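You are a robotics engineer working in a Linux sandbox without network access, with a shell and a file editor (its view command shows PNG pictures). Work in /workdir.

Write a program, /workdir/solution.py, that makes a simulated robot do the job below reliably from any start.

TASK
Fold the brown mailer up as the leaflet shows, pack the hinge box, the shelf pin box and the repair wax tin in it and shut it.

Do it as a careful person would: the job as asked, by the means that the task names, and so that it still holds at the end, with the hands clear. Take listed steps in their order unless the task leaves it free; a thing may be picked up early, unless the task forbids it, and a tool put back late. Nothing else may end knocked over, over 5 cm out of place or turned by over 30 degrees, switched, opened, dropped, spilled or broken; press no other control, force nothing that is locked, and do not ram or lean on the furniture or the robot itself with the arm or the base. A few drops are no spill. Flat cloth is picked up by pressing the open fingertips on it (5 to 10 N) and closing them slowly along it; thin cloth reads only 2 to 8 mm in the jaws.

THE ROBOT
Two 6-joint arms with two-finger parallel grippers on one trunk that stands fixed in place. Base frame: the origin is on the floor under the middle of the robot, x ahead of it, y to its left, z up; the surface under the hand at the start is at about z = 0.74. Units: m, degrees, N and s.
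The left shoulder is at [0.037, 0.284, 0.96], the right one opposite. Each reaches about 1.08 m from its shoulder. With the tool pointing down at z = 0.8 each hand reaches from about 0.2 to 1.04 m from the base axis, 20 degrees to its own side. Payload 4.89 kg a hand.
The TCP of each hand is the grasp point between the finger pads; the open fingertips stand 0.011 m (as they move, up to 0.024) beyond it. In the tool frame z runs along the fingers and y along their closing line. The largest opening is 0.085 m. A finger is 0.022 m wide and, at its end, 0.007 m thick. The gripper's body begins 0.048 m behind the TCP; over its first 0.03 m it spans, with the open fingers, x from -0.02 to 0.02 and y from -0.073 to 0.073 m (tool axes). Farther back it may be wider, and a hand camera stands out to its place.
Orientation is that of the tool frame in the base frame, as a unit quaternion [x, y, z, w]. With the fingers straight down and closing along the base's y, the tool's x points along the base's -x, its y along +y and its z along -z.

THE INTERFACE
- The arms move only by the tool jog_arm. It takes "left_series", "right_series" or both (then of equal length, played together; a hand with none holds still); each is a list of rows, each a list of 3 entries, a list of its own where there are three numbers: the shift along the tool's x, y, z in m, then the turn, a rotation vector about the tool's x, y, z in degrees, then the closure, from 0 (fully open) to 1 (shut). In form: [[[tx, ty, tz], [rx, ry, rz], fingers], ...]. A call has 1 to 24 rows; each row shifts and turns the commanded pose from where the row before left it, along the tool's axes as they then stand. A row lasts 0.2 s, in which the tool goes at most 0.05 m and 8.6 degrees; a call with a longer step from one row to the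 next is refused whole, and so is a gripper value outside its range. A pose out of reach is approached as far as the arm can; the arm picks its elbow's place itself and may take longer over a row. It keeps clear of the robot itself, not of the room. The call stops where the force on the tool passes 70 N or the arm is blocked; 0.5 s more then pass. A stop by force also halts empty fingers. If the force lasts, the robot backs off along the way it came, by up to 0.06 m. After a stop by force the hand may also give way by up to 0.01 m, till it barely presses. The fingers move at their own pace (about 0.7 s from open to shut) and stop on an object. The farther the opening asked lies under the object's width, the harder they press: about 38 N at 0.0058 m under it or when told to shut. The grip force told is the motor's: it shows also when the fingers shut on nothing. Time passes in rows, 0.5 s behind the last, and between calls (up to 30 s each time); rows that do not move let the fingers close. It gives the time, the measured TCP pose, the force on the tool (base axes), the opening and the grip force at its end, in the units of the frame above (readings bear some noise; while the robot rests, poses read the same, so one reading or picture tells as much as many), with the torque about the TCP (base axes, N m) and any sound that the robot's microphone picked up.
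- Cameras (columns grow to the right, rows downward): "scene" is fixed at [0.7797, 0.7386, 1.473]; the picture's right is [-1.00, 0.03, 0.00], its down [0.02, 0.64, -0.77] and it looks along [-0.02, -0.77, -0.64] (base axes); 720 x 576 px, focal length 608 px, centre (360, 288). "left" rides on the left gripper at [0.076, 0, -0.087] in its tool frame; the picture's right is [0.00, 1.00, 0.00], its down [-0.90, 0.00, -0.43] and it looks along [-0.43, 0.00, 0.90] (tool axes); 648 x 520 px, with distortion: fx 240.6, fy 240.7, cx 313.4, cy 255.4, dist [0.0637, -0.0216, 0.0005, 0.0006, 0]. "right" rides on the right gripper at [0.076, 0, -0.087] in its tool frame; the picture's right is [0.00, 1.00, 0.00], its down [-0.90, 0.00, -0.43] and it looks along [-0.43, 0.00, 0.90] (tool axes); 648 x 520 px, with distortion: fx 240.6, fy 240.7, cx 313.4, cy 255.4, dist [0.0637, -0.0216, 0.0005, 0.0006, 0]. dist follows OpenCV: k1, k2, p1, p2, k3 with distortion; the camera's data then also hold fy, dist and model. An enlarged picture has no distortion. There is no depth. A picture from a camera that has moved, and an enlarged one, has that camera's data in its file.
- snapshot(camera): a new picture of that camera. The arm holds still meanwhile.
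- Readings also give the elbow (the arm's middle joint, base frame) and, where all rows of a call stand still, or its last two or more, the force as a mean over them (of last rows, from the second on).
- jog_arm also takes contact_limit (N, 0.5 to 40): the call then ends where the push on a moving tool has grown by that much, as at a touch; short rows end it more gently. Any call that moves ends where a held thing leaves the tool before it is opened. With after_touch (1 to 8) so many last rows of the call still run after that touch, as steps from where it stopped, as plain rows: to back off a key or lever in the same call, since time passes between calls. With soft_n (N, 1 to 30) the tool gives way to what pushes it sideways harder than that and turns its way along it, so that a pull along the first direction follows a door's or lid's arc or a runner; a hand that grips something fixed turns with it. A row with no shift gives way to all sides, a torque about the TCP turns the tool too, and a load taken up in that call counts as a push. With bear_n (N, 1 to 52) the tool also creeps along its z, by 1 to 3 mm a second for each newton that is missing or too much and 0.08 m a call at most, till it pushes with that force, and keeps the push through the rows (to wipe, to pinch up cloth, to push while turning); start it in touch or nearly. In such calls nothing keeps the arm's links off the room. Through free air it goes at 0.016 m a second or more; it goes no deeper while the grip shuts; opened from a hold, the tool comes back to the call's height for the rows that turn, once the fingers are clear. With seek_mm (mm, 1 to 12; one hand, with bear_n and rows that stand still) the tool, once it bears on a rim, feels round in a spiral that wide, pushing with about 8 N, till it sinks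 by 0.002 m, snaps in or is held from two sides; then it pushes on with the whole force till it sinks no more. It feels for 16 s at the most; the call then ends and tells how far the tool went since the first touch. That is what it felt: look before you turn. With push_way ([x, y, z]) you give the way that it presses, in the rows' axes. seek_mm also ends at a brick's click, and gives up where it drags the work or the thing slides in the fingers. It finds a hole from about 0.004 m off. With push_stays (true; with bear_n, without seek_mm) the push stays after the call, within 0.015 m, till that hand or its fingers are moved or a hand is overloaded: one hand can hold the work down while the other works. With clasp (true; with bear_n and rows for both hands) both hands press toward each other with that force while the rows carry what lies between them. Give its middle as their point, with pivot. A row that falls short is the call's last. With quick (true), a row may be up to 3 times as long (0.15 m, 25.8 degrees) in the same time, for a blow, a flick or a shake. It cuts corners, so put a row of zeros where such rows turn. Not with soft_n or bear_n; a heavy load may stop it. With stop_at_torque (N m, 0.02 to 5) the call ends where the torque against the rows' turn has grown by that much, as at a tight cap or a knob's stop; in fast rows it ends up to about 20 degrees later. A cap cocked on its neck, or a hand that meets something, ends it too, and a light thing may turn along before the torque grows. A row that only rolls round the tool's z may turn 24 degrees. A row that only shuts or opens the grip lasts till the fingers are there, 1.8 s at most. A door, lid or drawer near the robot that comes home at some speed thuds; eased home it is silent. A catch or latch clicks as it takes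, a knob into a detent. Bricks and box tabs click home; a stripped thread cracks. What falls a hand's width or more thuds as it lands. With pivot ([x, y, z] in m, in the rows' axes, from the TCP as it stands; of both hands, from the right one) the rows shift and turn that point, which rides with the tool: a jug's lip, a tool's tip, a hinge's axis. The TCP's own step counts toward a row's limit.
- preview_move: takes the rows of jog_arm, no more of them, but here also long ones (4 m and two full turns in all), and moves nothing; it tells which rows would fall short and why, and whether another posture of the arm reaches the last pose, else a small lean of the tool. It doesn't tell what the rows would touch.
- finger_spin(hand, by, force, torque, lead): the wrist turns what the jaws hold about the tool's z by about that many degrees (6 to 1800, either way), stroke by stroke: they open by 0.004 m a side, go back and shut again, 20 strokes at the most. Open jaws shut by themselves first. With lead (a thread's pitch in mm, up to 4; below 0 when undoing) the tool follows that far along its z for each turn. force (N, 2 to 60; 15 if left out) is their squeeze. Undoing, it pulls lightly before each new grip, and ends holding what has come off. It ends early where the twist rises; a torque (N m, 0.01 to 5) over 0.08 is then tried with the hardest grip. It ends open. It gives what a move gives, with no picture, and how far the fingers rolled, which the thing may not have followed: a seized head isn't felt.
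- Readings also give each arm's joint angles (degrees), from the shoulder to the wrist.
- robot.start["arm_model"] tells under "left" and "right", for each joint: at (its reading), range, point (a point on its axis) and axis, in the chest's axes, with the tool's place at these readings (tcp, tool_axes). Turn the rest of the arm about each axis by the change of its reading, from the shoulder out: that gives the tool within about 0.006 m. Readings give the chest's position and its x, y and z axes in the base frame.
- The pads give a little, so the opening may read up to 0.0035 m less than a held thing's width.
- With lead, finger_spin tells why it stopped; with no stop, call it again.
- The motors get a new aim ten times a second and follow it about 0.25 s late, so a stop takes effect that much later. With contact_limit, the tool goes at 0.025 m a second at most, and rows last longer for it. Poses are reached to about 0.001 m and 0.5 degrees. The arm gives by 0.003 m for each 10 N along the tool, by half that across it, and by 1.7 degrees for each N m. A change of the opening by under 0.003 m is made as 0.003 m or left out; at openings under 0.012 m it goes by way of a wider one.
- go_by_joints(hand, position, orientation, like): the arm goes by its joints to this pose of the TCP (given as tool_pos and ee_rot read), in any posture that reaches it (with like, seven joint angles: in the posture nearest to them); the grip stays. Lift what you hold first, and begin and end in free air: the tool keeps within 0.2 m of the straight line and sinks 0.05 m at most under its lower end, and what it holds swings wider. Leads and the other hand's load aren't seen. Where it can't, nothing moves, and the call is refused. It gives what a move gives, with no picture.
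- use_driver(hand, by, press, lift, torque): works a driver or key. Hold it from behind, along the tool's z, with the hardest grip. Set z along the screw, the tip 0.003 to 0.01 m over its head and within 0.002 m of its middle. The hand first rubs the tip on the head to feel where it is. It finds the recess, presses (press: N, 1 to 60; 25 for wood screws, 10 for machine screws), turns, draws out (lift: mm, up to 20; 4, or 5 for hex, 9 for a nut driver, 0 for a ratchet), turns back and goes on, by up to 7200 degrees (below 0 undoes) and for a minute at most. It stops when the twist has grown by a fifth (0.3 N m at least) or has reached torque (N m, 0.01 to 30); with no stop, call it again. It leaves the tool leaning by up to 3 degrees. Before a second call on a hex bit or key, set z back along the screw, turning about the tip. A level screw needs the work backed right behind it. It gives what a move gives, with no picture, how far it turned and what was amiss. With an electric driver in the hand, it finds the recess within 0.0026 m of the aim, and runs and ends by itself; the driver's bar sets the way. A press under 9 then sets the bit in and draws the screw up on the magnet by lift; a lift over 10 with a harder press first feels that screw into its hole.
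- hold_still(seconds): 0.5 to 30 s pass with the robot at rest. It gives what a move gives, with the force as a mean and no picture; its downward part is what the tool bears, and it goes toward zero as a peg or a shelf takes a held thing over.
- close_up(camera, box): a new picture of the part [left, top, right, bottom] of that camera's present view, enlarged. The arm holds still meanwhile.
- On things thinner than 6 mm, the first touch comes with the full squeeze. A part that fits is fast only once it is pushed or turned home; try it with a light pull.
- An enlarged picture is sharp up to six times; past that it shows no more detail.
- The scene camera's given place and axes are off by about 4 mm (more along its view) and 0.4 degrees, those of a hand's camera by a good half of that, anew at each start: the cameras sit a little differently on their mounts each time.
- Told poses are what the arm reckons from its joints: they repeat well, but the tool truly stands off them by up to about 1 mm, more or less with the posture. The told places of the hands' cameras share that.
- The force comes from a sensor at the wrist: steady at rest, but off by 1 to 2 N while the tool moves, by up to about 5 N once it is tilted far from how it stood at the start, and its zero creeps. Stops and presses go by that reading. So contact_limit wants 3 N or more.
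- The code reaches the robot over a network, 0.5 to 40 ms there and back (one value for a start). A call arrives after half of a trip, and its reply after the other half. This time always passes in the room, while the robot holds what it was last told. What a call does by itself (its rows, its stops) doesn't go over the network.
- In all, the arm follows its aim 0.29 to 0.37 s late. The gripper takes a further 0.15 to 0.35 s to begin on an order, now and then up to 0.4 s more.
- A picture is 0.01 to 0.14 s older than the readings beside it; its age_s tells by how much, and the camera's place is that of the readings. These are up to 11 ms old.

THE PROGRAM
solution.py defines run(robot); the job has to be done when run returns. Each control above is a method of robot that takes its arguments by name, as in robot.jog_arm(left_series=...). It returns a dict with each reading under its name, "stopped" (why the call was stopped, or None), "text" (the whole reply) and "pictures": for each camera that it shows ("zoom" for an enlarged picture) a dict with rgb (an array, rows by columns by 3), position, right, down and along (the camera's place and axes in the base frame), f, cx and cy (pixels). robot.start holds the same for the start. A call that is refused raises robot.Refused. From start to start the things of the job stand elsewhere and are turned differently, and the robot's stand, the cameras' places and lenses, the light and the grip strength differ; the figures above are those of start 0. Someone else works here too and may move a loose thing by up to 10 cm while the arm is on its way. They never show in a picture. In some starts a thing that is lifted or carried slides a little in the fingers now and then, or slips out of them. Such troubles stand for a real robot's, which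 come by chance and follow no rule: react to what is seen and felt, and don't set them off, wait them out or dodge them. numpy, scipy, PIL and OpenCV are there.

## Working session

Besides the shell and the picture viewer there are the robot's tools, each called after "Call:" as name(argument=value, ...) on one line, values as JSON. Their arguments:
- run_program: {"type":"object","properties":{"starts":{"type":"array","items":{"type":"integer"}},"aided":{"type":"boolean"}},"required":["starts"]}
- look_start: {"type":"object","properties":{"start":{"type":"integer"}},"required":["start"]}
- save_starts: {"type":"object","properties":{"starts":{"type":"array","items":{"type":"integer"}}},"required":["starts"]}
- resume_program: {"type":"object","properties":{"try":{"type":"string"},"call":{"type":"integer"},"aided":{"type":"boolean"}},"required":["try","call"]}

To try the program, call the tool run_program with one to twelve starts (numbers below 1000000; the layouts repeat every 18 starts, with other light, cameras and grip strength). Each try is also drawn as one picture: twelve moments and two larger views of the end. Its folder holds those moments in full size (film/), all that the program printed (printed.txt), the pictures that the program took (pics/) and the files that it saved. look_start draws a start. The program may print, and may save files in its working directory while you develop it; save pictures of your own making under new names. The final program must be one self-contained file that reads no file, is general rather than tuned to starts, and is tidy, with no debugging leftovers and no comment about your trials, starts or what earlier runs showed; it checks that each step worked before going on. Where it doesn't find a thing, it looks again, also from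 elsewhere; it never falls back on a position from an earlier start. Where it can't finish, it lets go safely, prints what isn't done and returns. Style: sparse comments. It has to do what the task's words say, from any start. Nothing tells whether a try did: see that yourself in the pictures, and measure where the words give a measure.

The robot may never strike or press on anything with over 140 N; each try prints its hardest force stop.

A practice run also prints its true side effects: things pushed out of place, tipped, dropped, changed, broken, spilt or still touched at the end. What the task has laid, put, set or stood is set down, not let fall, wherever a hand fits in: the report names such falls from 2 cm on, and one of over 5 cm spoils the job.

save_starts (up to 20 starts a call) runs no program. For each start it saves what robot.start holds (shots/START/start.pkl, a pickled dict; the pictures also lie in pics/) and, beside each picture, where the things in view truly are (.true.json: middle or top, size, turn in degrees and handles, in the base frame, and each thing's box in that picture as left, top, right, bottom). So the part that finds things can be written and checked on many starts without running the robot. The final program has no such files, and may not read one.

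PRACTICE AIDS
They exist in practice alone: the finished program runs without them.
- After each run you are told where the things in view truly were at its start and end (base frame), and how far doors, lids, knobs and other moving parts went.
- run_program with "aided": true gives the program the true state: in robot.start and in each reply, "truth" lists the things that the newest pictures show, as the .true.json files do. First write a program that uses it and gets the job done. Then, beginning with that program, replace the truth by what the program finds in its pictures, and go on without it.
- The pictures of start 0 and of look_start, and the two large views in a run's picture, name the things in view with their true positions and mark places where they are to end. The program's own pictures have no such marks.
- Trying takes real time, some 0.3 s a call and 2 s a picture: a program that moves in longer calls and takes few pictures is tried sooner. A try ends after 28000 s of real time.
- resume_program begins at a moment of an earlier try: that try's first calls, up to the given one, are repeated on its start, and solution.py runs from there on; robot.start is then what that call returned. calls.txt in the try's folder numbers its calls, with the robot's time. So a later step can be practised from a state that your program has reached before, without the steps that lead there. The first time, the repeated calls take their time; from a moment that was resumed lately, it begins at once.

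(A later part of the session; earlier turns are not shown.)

View /tmp/m0.png

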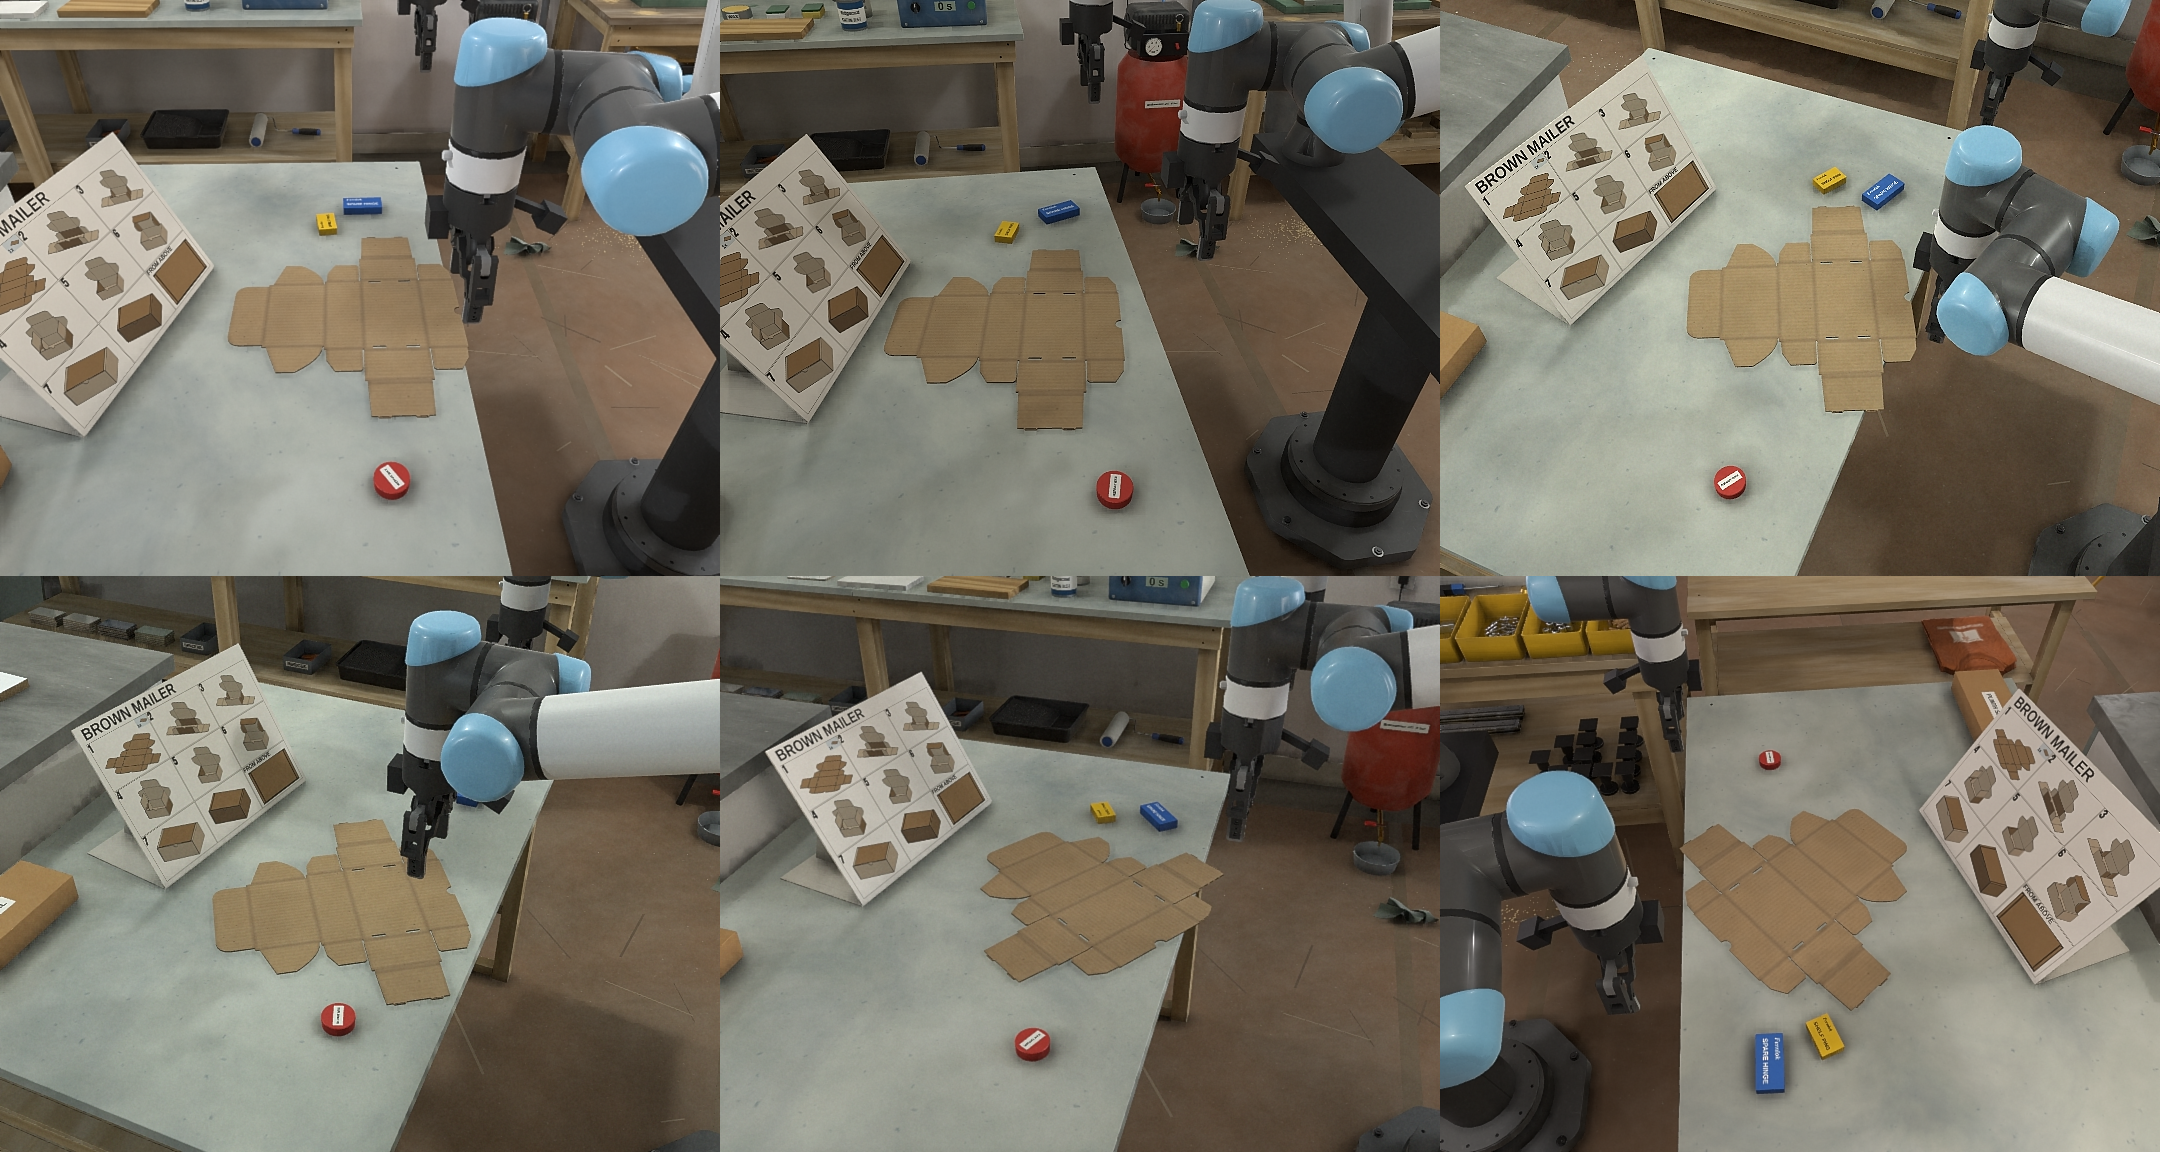

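View /tmp/m1.png

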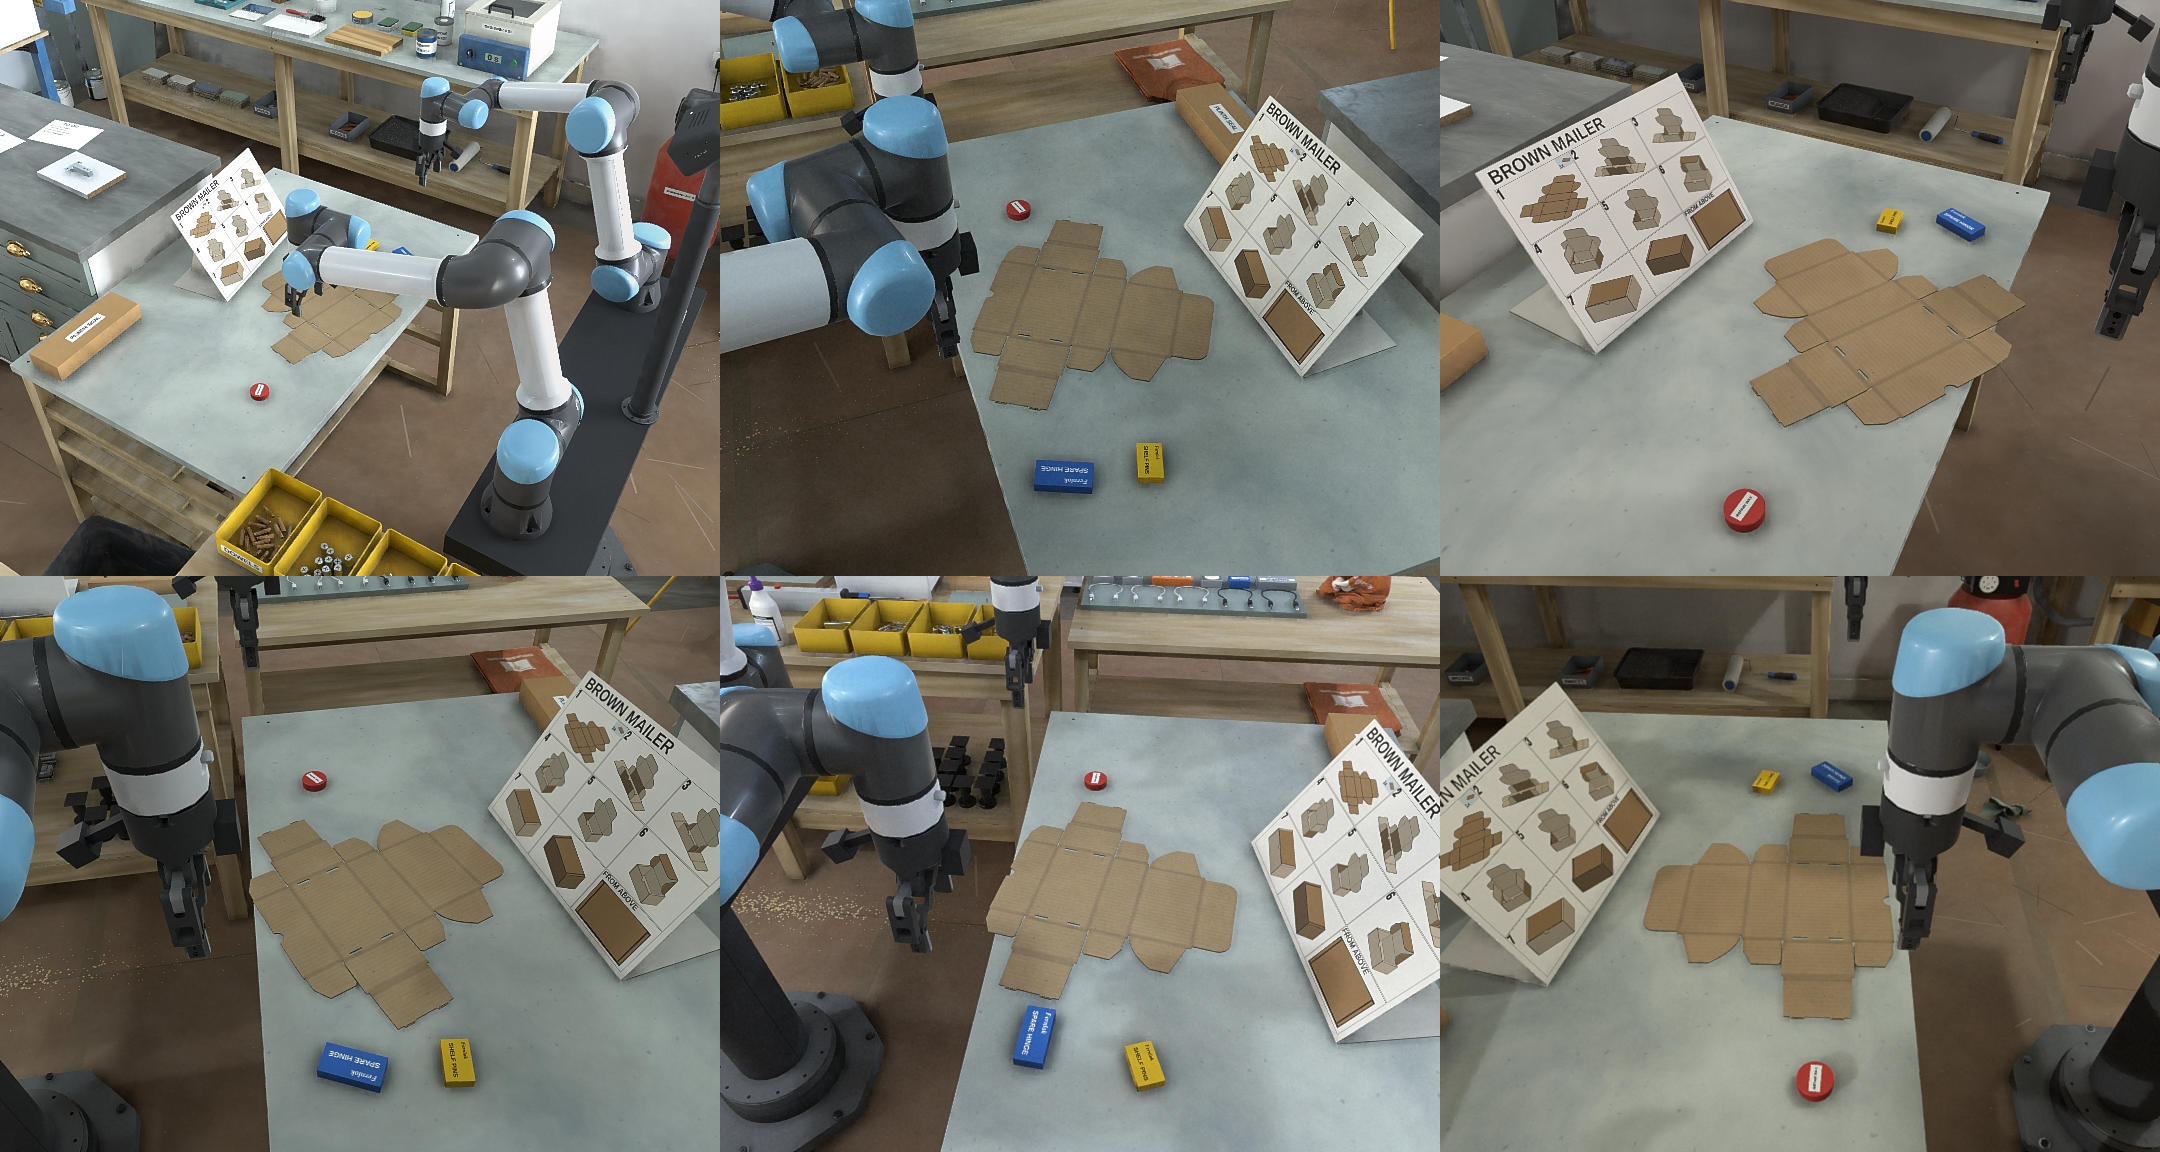

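View /tmp/m2.png

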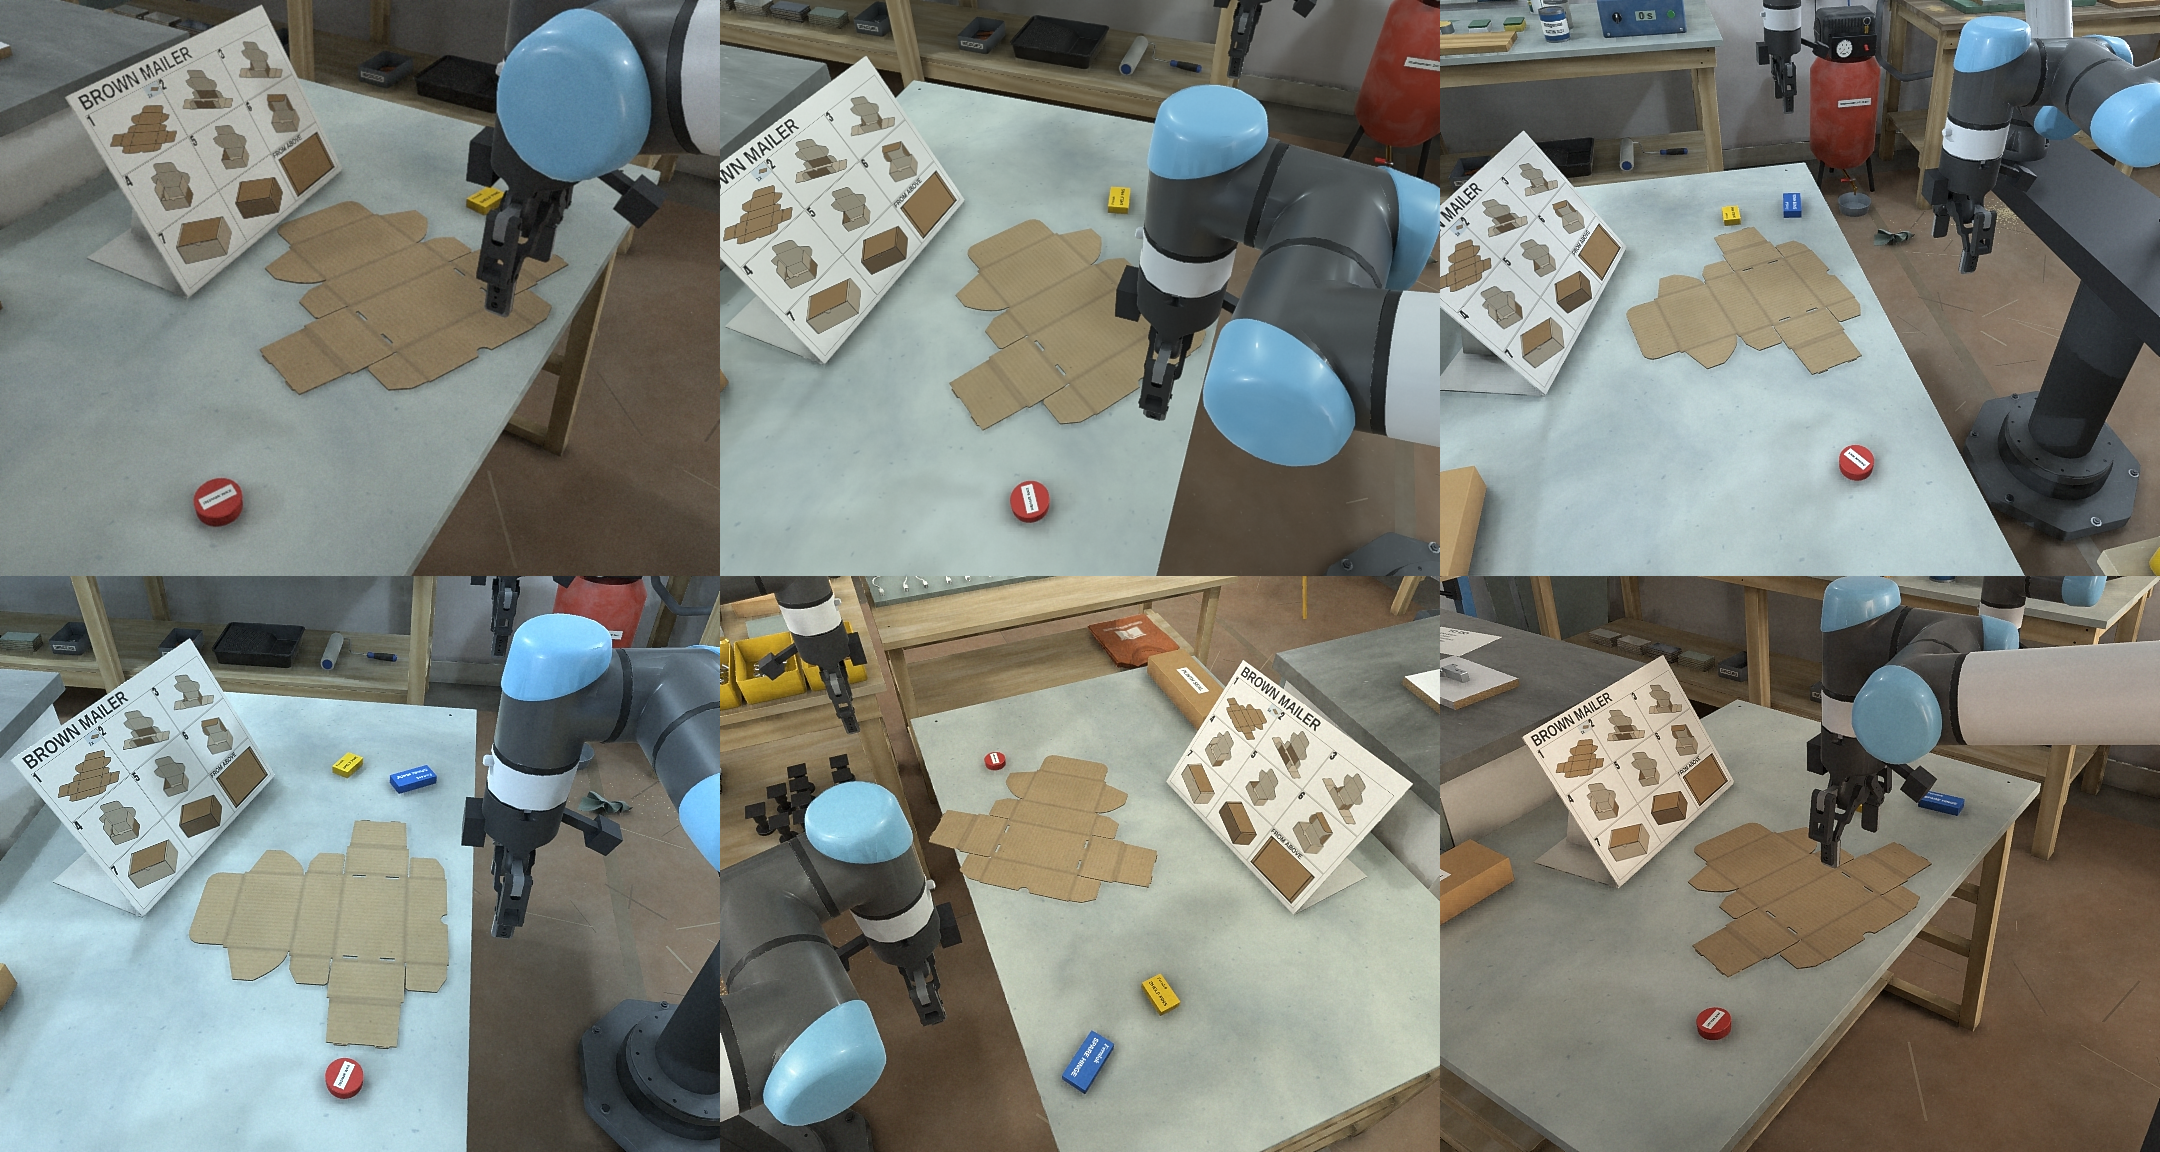

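```bash
cd /workdir; cat > solution.py <<'E'
import numpy as np, json
from PIL import Image
from scipy.spatial.transform import Rotation as Rot
def save(r,name,k):
    p=r['pictures'][k]
    Image.fromarray(p['rgb']).save(name+'.png')
    json.dump({a:(np.asarray(b).tolist()) for a,b in p.items() if a!='rgb'},open(name+'.json','w'))
def run(robot):
    print(robot.start.keys())
    print([a for a in dir(robot) if not a.startswith('_')])
    for t in robot.start.get('truth',[]): print(t)
    # leaflet
    R=Rot.from_rotvec([0,np.radians(-35),0])*Rot.from_quat([0,1,0,0])
    r=robot.go_by_joints(hand='right',position=[0.85,-0.08,0.95],orientation=R.as_quat().tolist())
    print(r['text'])
    r=robot.snapshot(camera='right'); save(r,'a','right')
    r=robot.close_up(camera='scene',box=[0,130,240,440]); save(r,'b','zoom')
    r=robot.close_up(camera='scene',box=[220,220,480,430]); save(r,'c','zoom')
    print(r['text'])
    for t in r.get('truth',[]): print(t)
E
```

```text
(no output)
```

Call:
run_program(starts=[0], aided=true)

```text
start 0: the program ran to its end; ended at 3 s after 4 calls; force stops 0; side effects: none; picture: runs/002_start0/film.png
truly, at the start (base frame, m): brown mailer middle [0.694, -0.069, 0.741], turned -90.0 degrees; hinge box middle [0.736, -0.416, 0.749], turned -179.0 degrees; brown mailer inside top [0.698, -0.069, 0.743], turned -90.0 degrees; shelf pin box middle [0.815, -0.347, 0.748], turned -83.0 degrees; repair wax tin middle [0.722, 0.277, 0.748], turned -57.0 degrees; brown mailer left inner wall middle [0.695, 0.131, 0.741], turned to 0.0 degrees (shut 90.0, open 0.0); brown mailer left wall top middle [0.695, 0.095, 0.741], turned to 0.0 degrees (shut 90.0, open 0.0); brown mailer left outer wall middle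 [0.695, 0.058, 0.741], turned to -0.0 degrees (shut 90.0, open 0.0); brown mailer left front ear middle [0.608, 0.045, 0.741], turned to -0.0 degrees (shut 90.0, open 0.0); brown mailer left back ear middle [0.781, 0.045, 0.741], turned to 0.0 degrees (shut 90.0, open 0.0); brown mailer front wall middle [0.607, -0.069, 0.741], turned to -0.0 degrees (shut 90.0, open 0.0); brown mailer right inner wall middle [0.694, -0.269, 0.741], turned to 0.0 degrees (shut 90.0, open 0.0); brown mailer left lid wing middle [0.868, 0.038, 0.741], turned to 0.0 degrees (shut 90.0, open 0.0); brown mailer right wall top middle [0.694, -0.233, 0.741], turned to 0.0 degrees (shut 90.0, open 0.0); brown mailer back wall middle [0.782, -0.069, 0.741], turned to -0.0 degrees (shut 90.0, open 0.0); brown mailer right outer wall middle [0.694, -0.196, 0.741], turned to -0.0 degrees (shut 90.0, open 0.0)
truly, at the end (base frame, m): brown mailer middle [0.694, -0.069, 0.741], turned -90.0 degrees; hinge box middle [0.736, -0.416, 0.749], turned -179.0 degrees; brown mailer inside top [0.698, -0.069, 0.743], turned -90.0 degrees; shelf pin box middle [0.815, -0.347, 0.748], turned -83.0 degrees; repair wax tin middle [0.722, 0.277, 0.748], turned -57.0 degrees; brown mailer lid middle [0.868, -0.069, 0.741], turned to -0.0 degrees (shut 90.0, open 0.0); brown mailer back wall middle [0.782, -0.069, 0.741], turned to -0.0 degrees (shut 90.0, open 0.0); brown mailer right lid wing middle [0.868, -0.176, 0.741], turned to 0.0 degrees (shut 90.0, open 0.0); brown mailer tuck flap middle [0.95, -0.069, 0.741], turned to -0.0 degrees (shut 90.0, open 0.0); brown mailer left lid wing middle [0.868, 0.038, 0.741], turned to 0.0 degrees (shut 90.0, open 0.0); brown mailer right back ear middle [0.78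, -0.183, 0.741], turned to 0.0 degrees (shut 90.0, open 0.0); brown mailer left back ear middle [0.781, 0.045, 0.741], turned to 0.0 degrees (shut 90.0, open 0.0); brown mailer left inner wall middle [0.695, 0.131, 0.741], turned to 0.0 degrees (shut 90.0, open 0.0); brown mailer right outer wall middle [0.694, -0.196, 0.741], turned to -0.0 degrees (shut 90.0, open 0.0); brown mailer left wall top middle [0.695, 0.095, 0.741], turned to 0.0 degrees (shut 90.0, open 0.0); brown mailer left outer wall middle [0.695, 0.058, 0.741], turned to -0.0 degrees (shut 90.0, open 0.0)
truly, parts that move: brown mailer left inner wall turns from 90 (shut) to 0 (open) degrees: 0 at the start, 0 to 0 on the way, 0 at the end; brown mailer left wall top turns from 90 (shut) to 0 (open) degrees: 0 at the start, 0 to 0 on the way, 0 at the end; brown mailer left outer wall turns from 90 (shut) to 0 (open) degrees: -0 at the start, -0 to -0 on the way, -0 at the end; brown mailer left front ear turns from 90 (shut) to 0 (open) degrees: -0 at the start, -0 to -0 on the way, -0 at the end; brown mailer left back ear turns from 90 (shut) to 0 (open) degrees: 0 at the start, 0 to 0 on the way, 0 at the end; brown mailer front wall turns from 90 (shut) to 0 (open) degrees: -0 at the start, -0 to -0 on the way, -0 at the end; brown mailer right inner wall turns from 90 (shut) to 0 (open) degrees: 0 at the start, 0 to 0 on the way, 0 at the end; brown mailer left lid wing turns from 90 (shut) to 0 (open) degrees: 0 at the start, 0 to 0 on the way, 0 at the end
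748], 'size': [0.06, 0.038, 0.017], 'yaw': -83.0, 'tilt': 0, 'foot_top_z': [0.74, 0.757]}
{'name': 'repair wax tin', 'centre': [0.722, 0.277, 0.748], 'size': [0.049, 0.049, 0.017], 'yaw': -57.0, 'tilt': 0, 'foot_top_z': [0.74, 0.757]}
{'name': 'brown mailer lid', 'centre': [0.868, -0.069, 0.741], 'moves': 'turns', 'axis': [0.0, -1.0, 0.0], 'pivot': [0.815, -0.069, 0.741], 'now': -0.0, 'shut_open': [90.0, 0.0]}
{'name': 'brown mailer back wall', 'centre': [0.782, -0.069, 0.741], 'moves': 'turns', 'axis': [0.0, -1.0, 0.0], 'pivot': [0.748, -0.069, 0.741], 'now': -0.0, 'shut_open': [90.0, 0.0]}
{'name': 'brown mailer right lid wing', 'centre': [0.868, -0.176, 0.741], 'handles': [[0.878, -0.201, 0.741]], 'moves': 'turns', 'axis': [-1.0, 0.0, 0.0], 'pivot': [0.866, -0.151, 0.741], 'now': 0.0, 'shut_open': [90.0, 0.0]}
{'name': 'brown mailer tuck flap', 'centre': [0.95, -0.069, 0.741], 'handles': [[0.972, -0.069, 0.741]], 'moves': 'turns', 'axis': [0.0, -1.0, 0.0], 'pivot': [0.92, -0.069, 0.741], 'now': -0.0, 'shut_open': [90.0, 0.0]}
{'name': 'brown mailer left lid wing', 'centre': [0.868, 0.038, 0.741], 'handles': [[0.878, 0.063, 0.741]], 'moves': 'turns', 'axis': [1.0, 0.0, 0.0], 'pivot': [0.866, 0.013, 0.741], 'now': 0.0, 'shut_open': [90.0, 0.0]}
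{'name': 'brown mailer right back ear', 'centre': [0.78, -0.183, 0.741], 'handles': [[0.777, -0.201, 0.741]], 'moves': 'turns', 'axis': [-1.0, 0.0, 0.0], 'pivot': [0.783, -0.159, 0.741], 'now': 0.0, 'shut_open': [90.0, 0.0]}
{'name': 'brown mailer left back ear', 'centre': [0.781, 0.045, 0.741], 'handles': [[0.777, 0.063, 0.741]], 'moves': 'turns', 'axis': [1.0, 0.0, 0.0], 'pivot': [0.783, 0.021, 0.741], 'now': 0.0, 'shut_open': [90.0, 0.0]}
{'name': 'brown mailer left inner wall', 'centre': [0.695, 0.131, 0.741], 'handles': [[0.695, 0.156, 0.741]], 'moves': 'turns', 'axis': [1.0, 0.0, 0.0], 'pivot': [0.695, 0.098, 0.741], 'now': 0.0, 'shut_open': [90.0, 0.0]}
{'name': 'brown mailer right outer wall', 'centre': [0.694, -0.196, 0.741], 'moves': 'turns', 'axis': [-1.0, 0.0, 0.0], 'pivot': [0.694, -0.162, 0.741], 'now': -0.0, 'shut_open': [90.0, 0.0]}
{'name': 'brown mailer left wall top', 'centre': [0.695, 0.095, 0.741], 'moves': 'turns', 'axis': [1.0, 0.0, 0.0], 'pivot': [0.695, 0.091, 0.741], 'now': 0.0, 'shut_open': [90.0, 0.0]}
{'name': 'brown mailer left outer wall', 'centre': [0.695, 0.058, 0.741], 'moves': 'turns', 'axis': [1.0, 0.0, 0.0], 'pivot': [0.694, 0.024, 0.741], 'now': -0.0, 'shut_open': [90.0, 0.0]}
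```

```bash
cd /workdir; ls -R runs/002_start0; cat runs/002_start0/calls.txt; cut -c1-300 runs/002_start0/printed.txt | head -70
```

```text
runs/002_start0:
a.json
a.png
b.json
b.png
c.json
c.png
calls.txt
film
film.png
pics
printed.txt
solution.py

runs/002_start0/film:
00_0s.png
01_0s.png
02_0s.png
03_0s.png
04_0s.png
05_0s.png
06_3s.png
07_3s.png
08_3s.png
09_3s.png
10_3s.png
11_3s.png

runs/002_start0/pics:
000_left.json
000_left.png
000_right.json
000_right.png
000_scene.json
000_scene.png
002_right.json
002_right.png
003_zoom.json
003_zoom.png
004_zoom.json
004_zoom.png
1 2.0 s go_by_joints
2 2.0 s snapshot
3 2.2 s close_up
4 2.9 s close_up
dict_keys(['stopped', 'text', 't', 'left_tool_pos', 'left_ee_rot', 'left_contact_force', 'left_moment', 'left_width', 'left_grip_force', 'left_joint angles', 'left_elbow', 'right_tool_pos', 'right_ee_rot', 'right_contact_force', 'right_moment', 'right_width', 'right_grip_force', 'right_joint angles'
['Refused', 'start']
{'name': 'brown mailer', 'centre': [0.694, -0.069, 0.741], 'size': [0.186, 0.108, 0.003], 'yaw': -90.0, 'tilt': 0, 'foot_top_z': [0.74, 0.743]}
{'name': 'hinge box', 'centre': [0.736, -0.416, 0.749], 'size': [0.085, 0.042, 0.019], 'yaw': -179.0, 'tilt': 0, 'foot_top_z': [0.74, 0.759]}
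{'name': 'brown mailer inside', 'top': [0.698, -0.069, 0.743], 'size': [0.142, 0.081], 'yaw': -90.0}
{'name': 'shelf pin box', 'centre': [0.815, -0.347, 0.748], 'size': [0.06, 0.038, 0.017], 'yaw': -83.0, 'tilt': 0, 'foot_top_z': [0.74, 0.757]}
{'name': 'repair wax tin', 'centre': [0.722, 0.277, 0.748], 'size': [0.049, 0.049, 0.017], 'yaw': -57.0, 'tilt': 0, 'foot_top_z': [0.74, 0.757]}
{'name': 'brown mailer left inner wall', 'centre': [0.695, 0.131, 0.741], 'handles': [[0.695, 0.156, 0.741]], 'moves': 'turns', 'axis': [1.0, 0.0, 0.0], 'pivot': [0.695, 0.098, 0.741], 'now': 0.0, 'shut_open': [90.0, 0.0]}
{'name': 'brown mailer left wall top', 'centre': [0.695, 0.095, 0.741], 'moves': 'turns', 'axis': [1.0, 0.0, 0.0], 'pivot': [0.695, 0.091, 0.741], 'now': 0.0, 'shut_open': [90.0, 0.0]}
{'name': 'brown mailer left outer wall', 'centre': [0.695, 0.058, 0.741], 'moves': 'turns', 'axis': [1.0, 0.0, 0.0], 'pivot': [0.694, 0.024, 0.741], 'now': -0.0, 'shut_open': [90.0, 0.0]}
{'name': 'brown mailer left front ear', 'centre': [0.608, 0.045, 0.741], 'handles': [[0.612, 0.063, 0.741]], 'moves': 'turns', 'axis': [1.0, 0.0, 0.0], 'pivot': [0.606, 0.021, 0.741], 'now': -0.0, 'shut_open': [90.0, 0.0]}
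{'name': 'brown mailer left back ear', 'centre': [0.781, 0.045, 0.741], 'handles': [[0.777, 0.063, 0.741]], 'moves': 'turns', 'axis': [1.0, 0.0, 0.0], 'pivot': [0.783, 0.021, 0.741], 'now': 0.0, 'shut_open': [90.0, 0.0]}
{'name': 'brown mailer front wall', 'centre': [0.607, -0.069, 0.741], 'moves': 'turns', 'axis': [0.0, 1.0, 0.0], 'pivot': [0.64, -0.069, 0.741], 'now': -0.0, 'shut_open': [90.0, 0.0]}
{'name': 'brown mailer right inner wall', 'centre': [0.694, -0.269, 0.741], 'handles': [[0.694, -0.295, 0.741]], 'moves': 'turns', 'axis': [-1.0, 0.0, 0.0], 'pivot': [0.694, -0.236, 0.741], 'now': 0.0, 'shut_open': [90.0, 0.0]}
{'name': 'brown mailer left lid wing', 'centre': [0.868, 0.038, 0.741], 'handles': [[0.878, 0.063, 0.741]], 'moves': 'turns', 'axis': [1.0, 0.0, 0.0], 'pivot': [0.866, 0.013, 0.741], 'now': 0.0, 'shut_open': [90.0, 0.0]}
{'name': 'brown mailer right wall top', 'centre': [0.694, -0.233, 0.741], 'moves': 'turns', 'axis': [-1.0, 0.0, 0.0], 'pivot': [0.694, -0.229, 0.741], 'now': 0.0, 'shut_open': [90.0, 0.0]}
{'name': 'brown mailer back wall', 'centre': [0.782, -0.069, 0.741], 'moves': 'turns', 'axis': [0.0, -1.0, 0.0], 'pivot': [0.748, -0.069, 0.741], 'now': -0.0, 'shut_open': [90.0, 0.0]}
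{'name': 'brown mailer right outer wall', 'centre': [0.694, -0.196, 0.741], 'moves': 'turns', 'axis': [-1.0, 0.0, 0.0], 'pivot': [0.694, -0.162, 0.741], 'now': -0.0, 'shut_open': [90.0, 0.0]}
t: 2.0
left_tool_pos: [0.6366, 0.1871, 1.0068]
left_ee_rot: [0.0, 1.0, 0.0, 0.0]
left_contact_force: [-0.5, -0.3, 0.2]
left_moment: [0.04, -0.08, 0.02]
left_width: 0.0853
left_grip_force: 0.1
left_joint angles: [9.6, 18.2, 0.0, 88.9, 107.0, 90.0, 9.6]
left_elbow: [0.1901, 0.391, 1.364]
right_tool_pos: [0.8501, -0.0796, 0.9496]
right_ee_rot: [0.0, 0.954, 0.001, 0.301]
right_contact_force: [-0.8, -0.6, -0.4]
right_moment: [0.05, -0.08, 0.06]
right_width: 0.0853
right_grip_force: 0.0
right_joint angles: [17.0, 43.0, 0.0, 74.0, 150.8, 99.6, 14.1]
right_elbow: [0.3348, -0.3281, 1.271]
chest position: [-0.0001, 0.0001, 0.9599]
chest axes: [[1.0, 0.0003, 0.0], [-0.0003, 1.0, 0.0], [0.0, 0.0, 1.0]]
2.74 times; it has an f, cx and cy of its own
{'name': 'brown mailer', 'centre': [0.694, -0.069, 0.741], 'size': [0.186, 0.108, 0.003], 'yaw': -90.0, 'tilt': 0, 'foot_top_z': [0.74, 0.743]}
{'name': 'hinge box', 'centre': [0.736, -0.416, 0.749], 'size': [0.085, 0.042, 0.019], 'yaw': -179.0, 'tilt': 0, 'foot_top_z': [0.74, 0.759]}
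{'name': 'brown mailer inside', 'top': [0.698, -0.069, 0.743], 'size': [0.142, 0.081], 'yaw': -90.0}
{'name': 'shelf pin box', 'centre': [0.815, -0.347, 0.748], 'size': [0.06, 0.038, 0.017], 'yaw': -83.0, 'tilt': 0, 'foot_top_z': [0.74, 0.757]}
{'name': 'repair wax tin', 'centre': [0.722, 0.277, 0.748], 'size': [0.049, 0.049, 0.017], 'yaw': -57.0, 'tilt': 0, 'foot_top_z': [0.74, 0.757]}
{'name': 'brown mailer lid', 'centre': [0.868, -0.069, 0.741], 'moves': 'turns', 'axis': [0.0, -1.0, 0.0], 'pivot': [0.815, -0.069, 0.741], 'now': -0.0, 'shut_open': [90.0, 0.0]}
{'name': 'brown mailer back wall', 'centre': [0.782, -0.069, 0.741], 'moves': 'turns', 'axis': [0.0, -1.0, 0.0], 'pivot': [0.748, -0.069, 0.741], 'now': -0.0, 'shut_open': [90.0, 0.0]}
{'name': 'brown mailer right lid wing', 'centre': [0.868, -0.176, 0.741], 'handles': [[0.878, -0.201, 0.741]], 'moves': 'turns', 'axis': [-1.0, 0.0, 0.0], 'pivot': [0.866, -0.151, 0.741], 'now': 0.0, 'shut_open': [90.0, 0.0]}
{'name': 'brown mailer tuck flap', 'centre': [0.95, -0.069, 0.741], 'handles': [[0.972, -0.069, 0.741]], 'moves': 'turns', 'axis': [0.0, -1.0, 0.0], 'pivot': [0.92, -0.069, 0.741], 'now': -0.0, 'shut_open': [90.0, 0.0]}
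{'name': 'brown mailer left lid wing', 'centre': [0.868, 0.038, 0.741], 'handles': [[0.878, 0.063, 0.741]], 'moves': 'turns', 'axis': [1.0, 0.0, 0.0], 'pivot': [0.866, 0.013, 0.741], 'now': 0.0, 'shut_open': [90.0, 0.0]}
{'name': 'brown mailer right back ear', 'centre': [0.78, -0.183, 0.741], 'handles': [[0.777, -0.201, 0.741]], 'moves': 'turns', 'axis': [-1.0, 0.0, 0.0], 'pivot': [0.783, -0.159, 0.741], 'now': 0.0, 'shut_open': [90.0, 0.0]}
{'name': 'brown mailer left back ear', 'centre': [0.781, 0.045, 0.741], 'handles': [[0.777, 0.063, 0.741]], 'moves': 'turns', 'axis': [1.0, 0.0, 0.0], 'pivot': [0.783, 0.021, 0.741], 'now': 0.0, 'shut_open': [90.0, 0.0]}
{'name': 'brown mailer left inner wall', 'centre': [0.695, 0.131, 0.741], 'handles': [[0.695, 0.156, 0.741]], 'moves': 'turns', 'axis': [1.0, 0.0, 0.0], 'pivot': [0.695, 0.098, 0.741], 'now': 0.0, 'shut_open': [90.0, 0.0]}
{'name': 'brown mailer right outer wall', 'centre': [0.694, -0.196, 0.741], 'moves': 'turns', 'axis': [-1.0, 0.0, 0.0], 'pivot': [0.694, -0.162, 0.741], 'now': -0.0, 'shut_open': [90.0, 0.0]}
{'name': 'brown mailer left wall top', 'centre': [0.695, 0.095, 0.741], 'moves': 'turns', 'axis': [1.0, 0.0, 0.0], 'pivot': [0.695, 0.091, 0.741], 'now': 0.0, 'shut_open': [90.0, 0.0]}
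{'name': 'brown mailer left outer wall', 'centre': [0.695, 0.058, 0.741], 'moves': 'turns', 'axis': [1.0, 0.0, 0.0], 'pivot': [0.694, 0.024, 0.741], 'now': -0.0, 'shut_open': [90.0, 0.0]}
```

View /workdir/runs/002_start0/film.png

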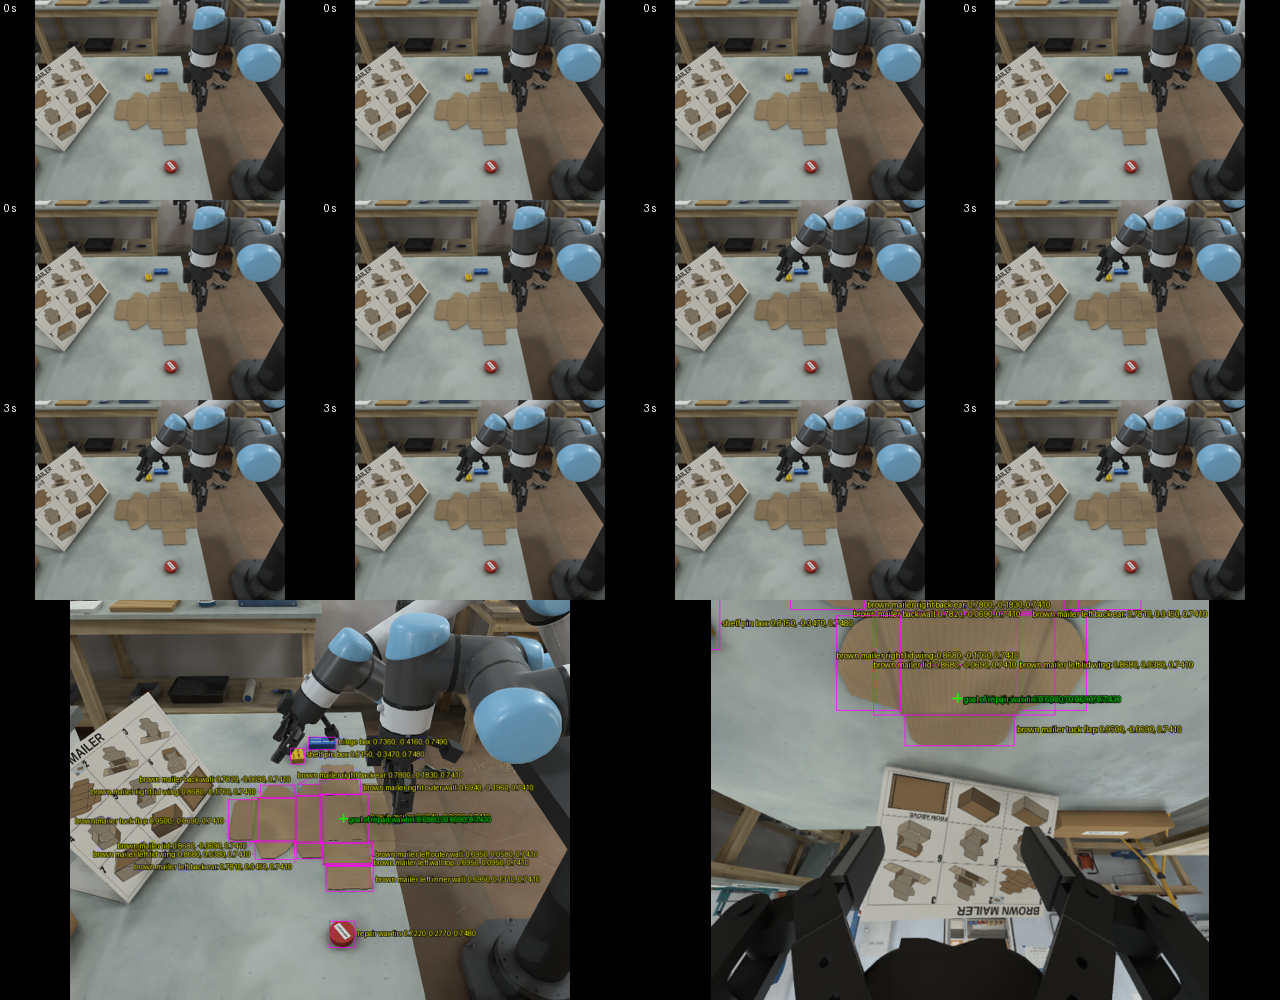

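```bash
cd /workdir; cat > solution.py <<'E'
import numpy as np, json
from PIL import Image
from scipy.spatial.transform import Rotation as Rot
def save(r,name,k):
    p=r['pictures'][k]
    Image.fromarray(p['rgb']).save(name+'.png')
    json.dump({a:(np.asarray(b).tolist()) for a,b in p.items() if a!='rgb'},open(name+'.json','w'))
def run(robot):
    r=robot.go_by_joints(hand='left',position=[0.6,0.35,1.0],orientation=[0,1,0,0])
    R=Rot.from_rotvec([0,np.radians(-42),0])*Rot.from_quat([0,1,0,0])
    r=robot.go_by_joints(hand='right',position=[0.95,-0.08,0.97],orientation=R.as_quat().tolist())
    r=robot.snapshot(camera='right'); save(r,'a','right')
    for i,b in enumerate([[210,170,330,266],[290,170,410,266],[370,170,490,266],[210,240,330,336],[290,240,410,336],[370,240,490,336],[210,310,330,406],[290,310,410,406],[370,310,490,406]]):
        r=robot.close_up(camera='right',box=b); save(r,f'l{i}','zoom')
    R=Rot.from_rotvec([0,np.radians(25),0])*Rot.from_quat([0,1,0,0])
    r=robot.go_by_joints(hand='right',position=[0.82,-0.07,0.93],orientation=R.as_quat().tolist())
    r=robot.snapshot(camera='right'); save(r,'t','right')
    r=robot.close_up(camera='right',box=[110,30,520,360]); save(r,'tz','zoom')
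    r=robot.go_by_joints(hand='right',position=[0.72,-0.19,0.82],orientation=R.as_quat().tolist())
    r=robot.close_up(camera='right',box=[110,30,520,360]); save(r,'tz2','zoom')
    r=robot.go_by_joints(hand='right',position=[0.88,-0.12,0.84],orientation=R.as_quat().tolist())
    r=robot.close_up(camera='right',box=[110,30,520,360]); save(r,'tz3','zoom')
E
```

```text
(no output)
```

Call:
run_program(starts=[0], aided=true)

```text
start 0: the program crashed; ended at 6 s after 13 calls; force stops 0; side effects: none; picture: runs/003_start0/film.png
truly, at the start (base frame, m): brown mailer middle [0.694, -0.069, 0.741], turned -90.0 degrees; hinge box middle [0.736, -0.416, 0.749], turned -179.0 degrees; brown mailer inside top [0.698, -0.069, 0.743], turned -90.0 degrees; shelf pin box middle [0.815, -0.347, 0.748], turned -83.0 degrees; repair wax tin middle [0.722, 0.277, 0.748], turned -57.0 degrees; brown mailer left inner wall middle [0.695, 0.131, 0.741], turned to 0.0 degrees (shut 90.0, open 0.0); brown mailer left wall top middle [0.695, 0.095, 0.741], turned to 0.0 degrees (shut 90.0, open 0.0); brown mailer left outer wall middle [0.695, 0.058, 0.741], turned to -0.0 degrees (shut 90.0, open 0.0); brown mailer left front ear middle [0.608, 0.045, 0.741], turned to -0.0 degrees (shut 90.0, open 0.0); brown mailer left back ear middle [0.781, 0.045, 0.741], turned to 0.0 degrees (shut 90.0, open 0.0); brown mailer front wall middle [0.607, -0.069, 0.741], turned to -0.0 degrees (shut 90.0, open 0.0); brown mailer right inner wall middle [0.694, -0.269, 0.741], turned to 0.0 degrees (shut 90.0, open 0.0); brown mailer left lid wing middle [0.868, 0.038, 0.741], turned to 0.0 degrees (shut 90.0, open 0.0); brown mailer right wall top middle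 [0.694, -0.233, 0.741], turned to 0.0 degrees (shut 90.0, open 0.0); brown mailer back wall middle [0.782, -0.069, 0.741], turned to -0.0 degrees (shut 90.0, open 0.0); brown mailer right outer wall middle [0.694, -0.196, 0.741], turned to -0.0 degrees (shut 90.0, open 0.0)
truly, at the end (base frame, m): brown mailer middle [0.694, -0.069, 0.741], turned -90.0 degrees; hinge box middle [0.736, -0.416, 0.749], turned -179.0 degrees; brown mailer inside top [0.698, -0.069, 0.743], turned -90.0 degrees; shelf pin box middle [0.815, -0.347, 0.748], turned -83.0 degrees; repair wax tin middle [0.722, 0.277, 0.748], turned -57.0 degrees; brown mailer tuck flap middle [0.95, -0.069, 0.741], turned to -0.0 degrees (shut 90.0, open 0.0); brown mailer lid middle [0.868, -0.069, 0.741], turned to -0.0 degrees (shut 90.0, open 0.0); brown mailer right lid wing middle [0.868, -0.176, 0.741], turned to 0.0 degrees (shut 90.0, open 0.0); brown mailer left lid wing middle [0.868, 0.038, 0.741], turned to 0.0 degrees (shut 90.0, open 0.0); mailer leaflet middle [1.188, -0.039, 0.873], turned -107.0 degrees; brown mailer back wall middle [0.782, -0.069, 0.741], turned to -0.0 degrees (shut 90.0, open 0.0); brown mailer right back ear middle [0.78, -0.183, 0.741], turned to 0.0 degrees (shut 90.0, open 0.0); brown mailer left back ear middle [0.781, 0.045, 0.741], turned to 0.0 degrees (shut 90.0, open 0.0); brown mailer left inner wall middle [0.695, 0.131, 0.741], turned to 0.0 degrees (shut 90.0, open 0.0); brown mailer right outer wall middle [0.694, -0.196, 0.741], turned to -0.0 degrees (shut 90.0, open 0.0); brown mailer left outer wall middle [0.695, 0.058, 0.741], turned to -0.0 degrees (shut 90.0, open 0.0)
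truly, parts that move: brown mailer left inner wall turns from 90 (shut) to 0 (open) degrees: 0 at the start, 0 to 0 on the way, 0 at the end; brown mailer left wall top turns from 90 (shut) to 0 (open) degrees: 0 at the start, 0 to 0 on the way, 0 at the end; brown mailer left outer wall turns from 90 (shut) to 0 (open) degrees: -0 at the start, -0 to -0 on the way, -0 at the end; brown mailer left front ear turns from 90 (shut) to 0 (open) degrees: -0 at the start, -0 to -0 on the way, -0 at the end; brown mailer left back ear turns from 90 (shut) to 0 (open) degrees: 0 at the start, 0 to 0 on the way, 0 at the end; brown mailer front wall turns from 90 (shut) to 0 (open) degrees: -0 at the start, -0 to -0 on the way, -0 at the end; brown mailer right inner wall turns from 90 (shut) to 0 (open) degrees: 0 at the start, 0 to 0 on the way, 0 at the end; brown mailer left lid wing turns from 90 (shut) to 0 (open) degrees: 0 at the start, 0 to 0 on the way, 0 at the end
Traceback (most recent call last):
  File "solution.py", line 16, in run
    r=robot.go_by_joints(hand='right',position=[0.82,-0.07,0.93],orientation=R.as_quat().tolist())
Refused: it found no way there; nothing moved
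```

```bash
cd /workdir/runs/003_start0; python3 - <<'E'
from PIL import Image
ims=[Image.open(f'l{i}.png').rotate(180) for i in range(9)][::-1]
w,h=ims[0].size
W=Image.new('RGB',(w*3,h*3))
for i,m in enumerate(ims): W.paste(m,((i%3)*w,(i//3)*h))
W.save('/tmp/l.png'); print(w,h)
E
```

```text
648 520
```

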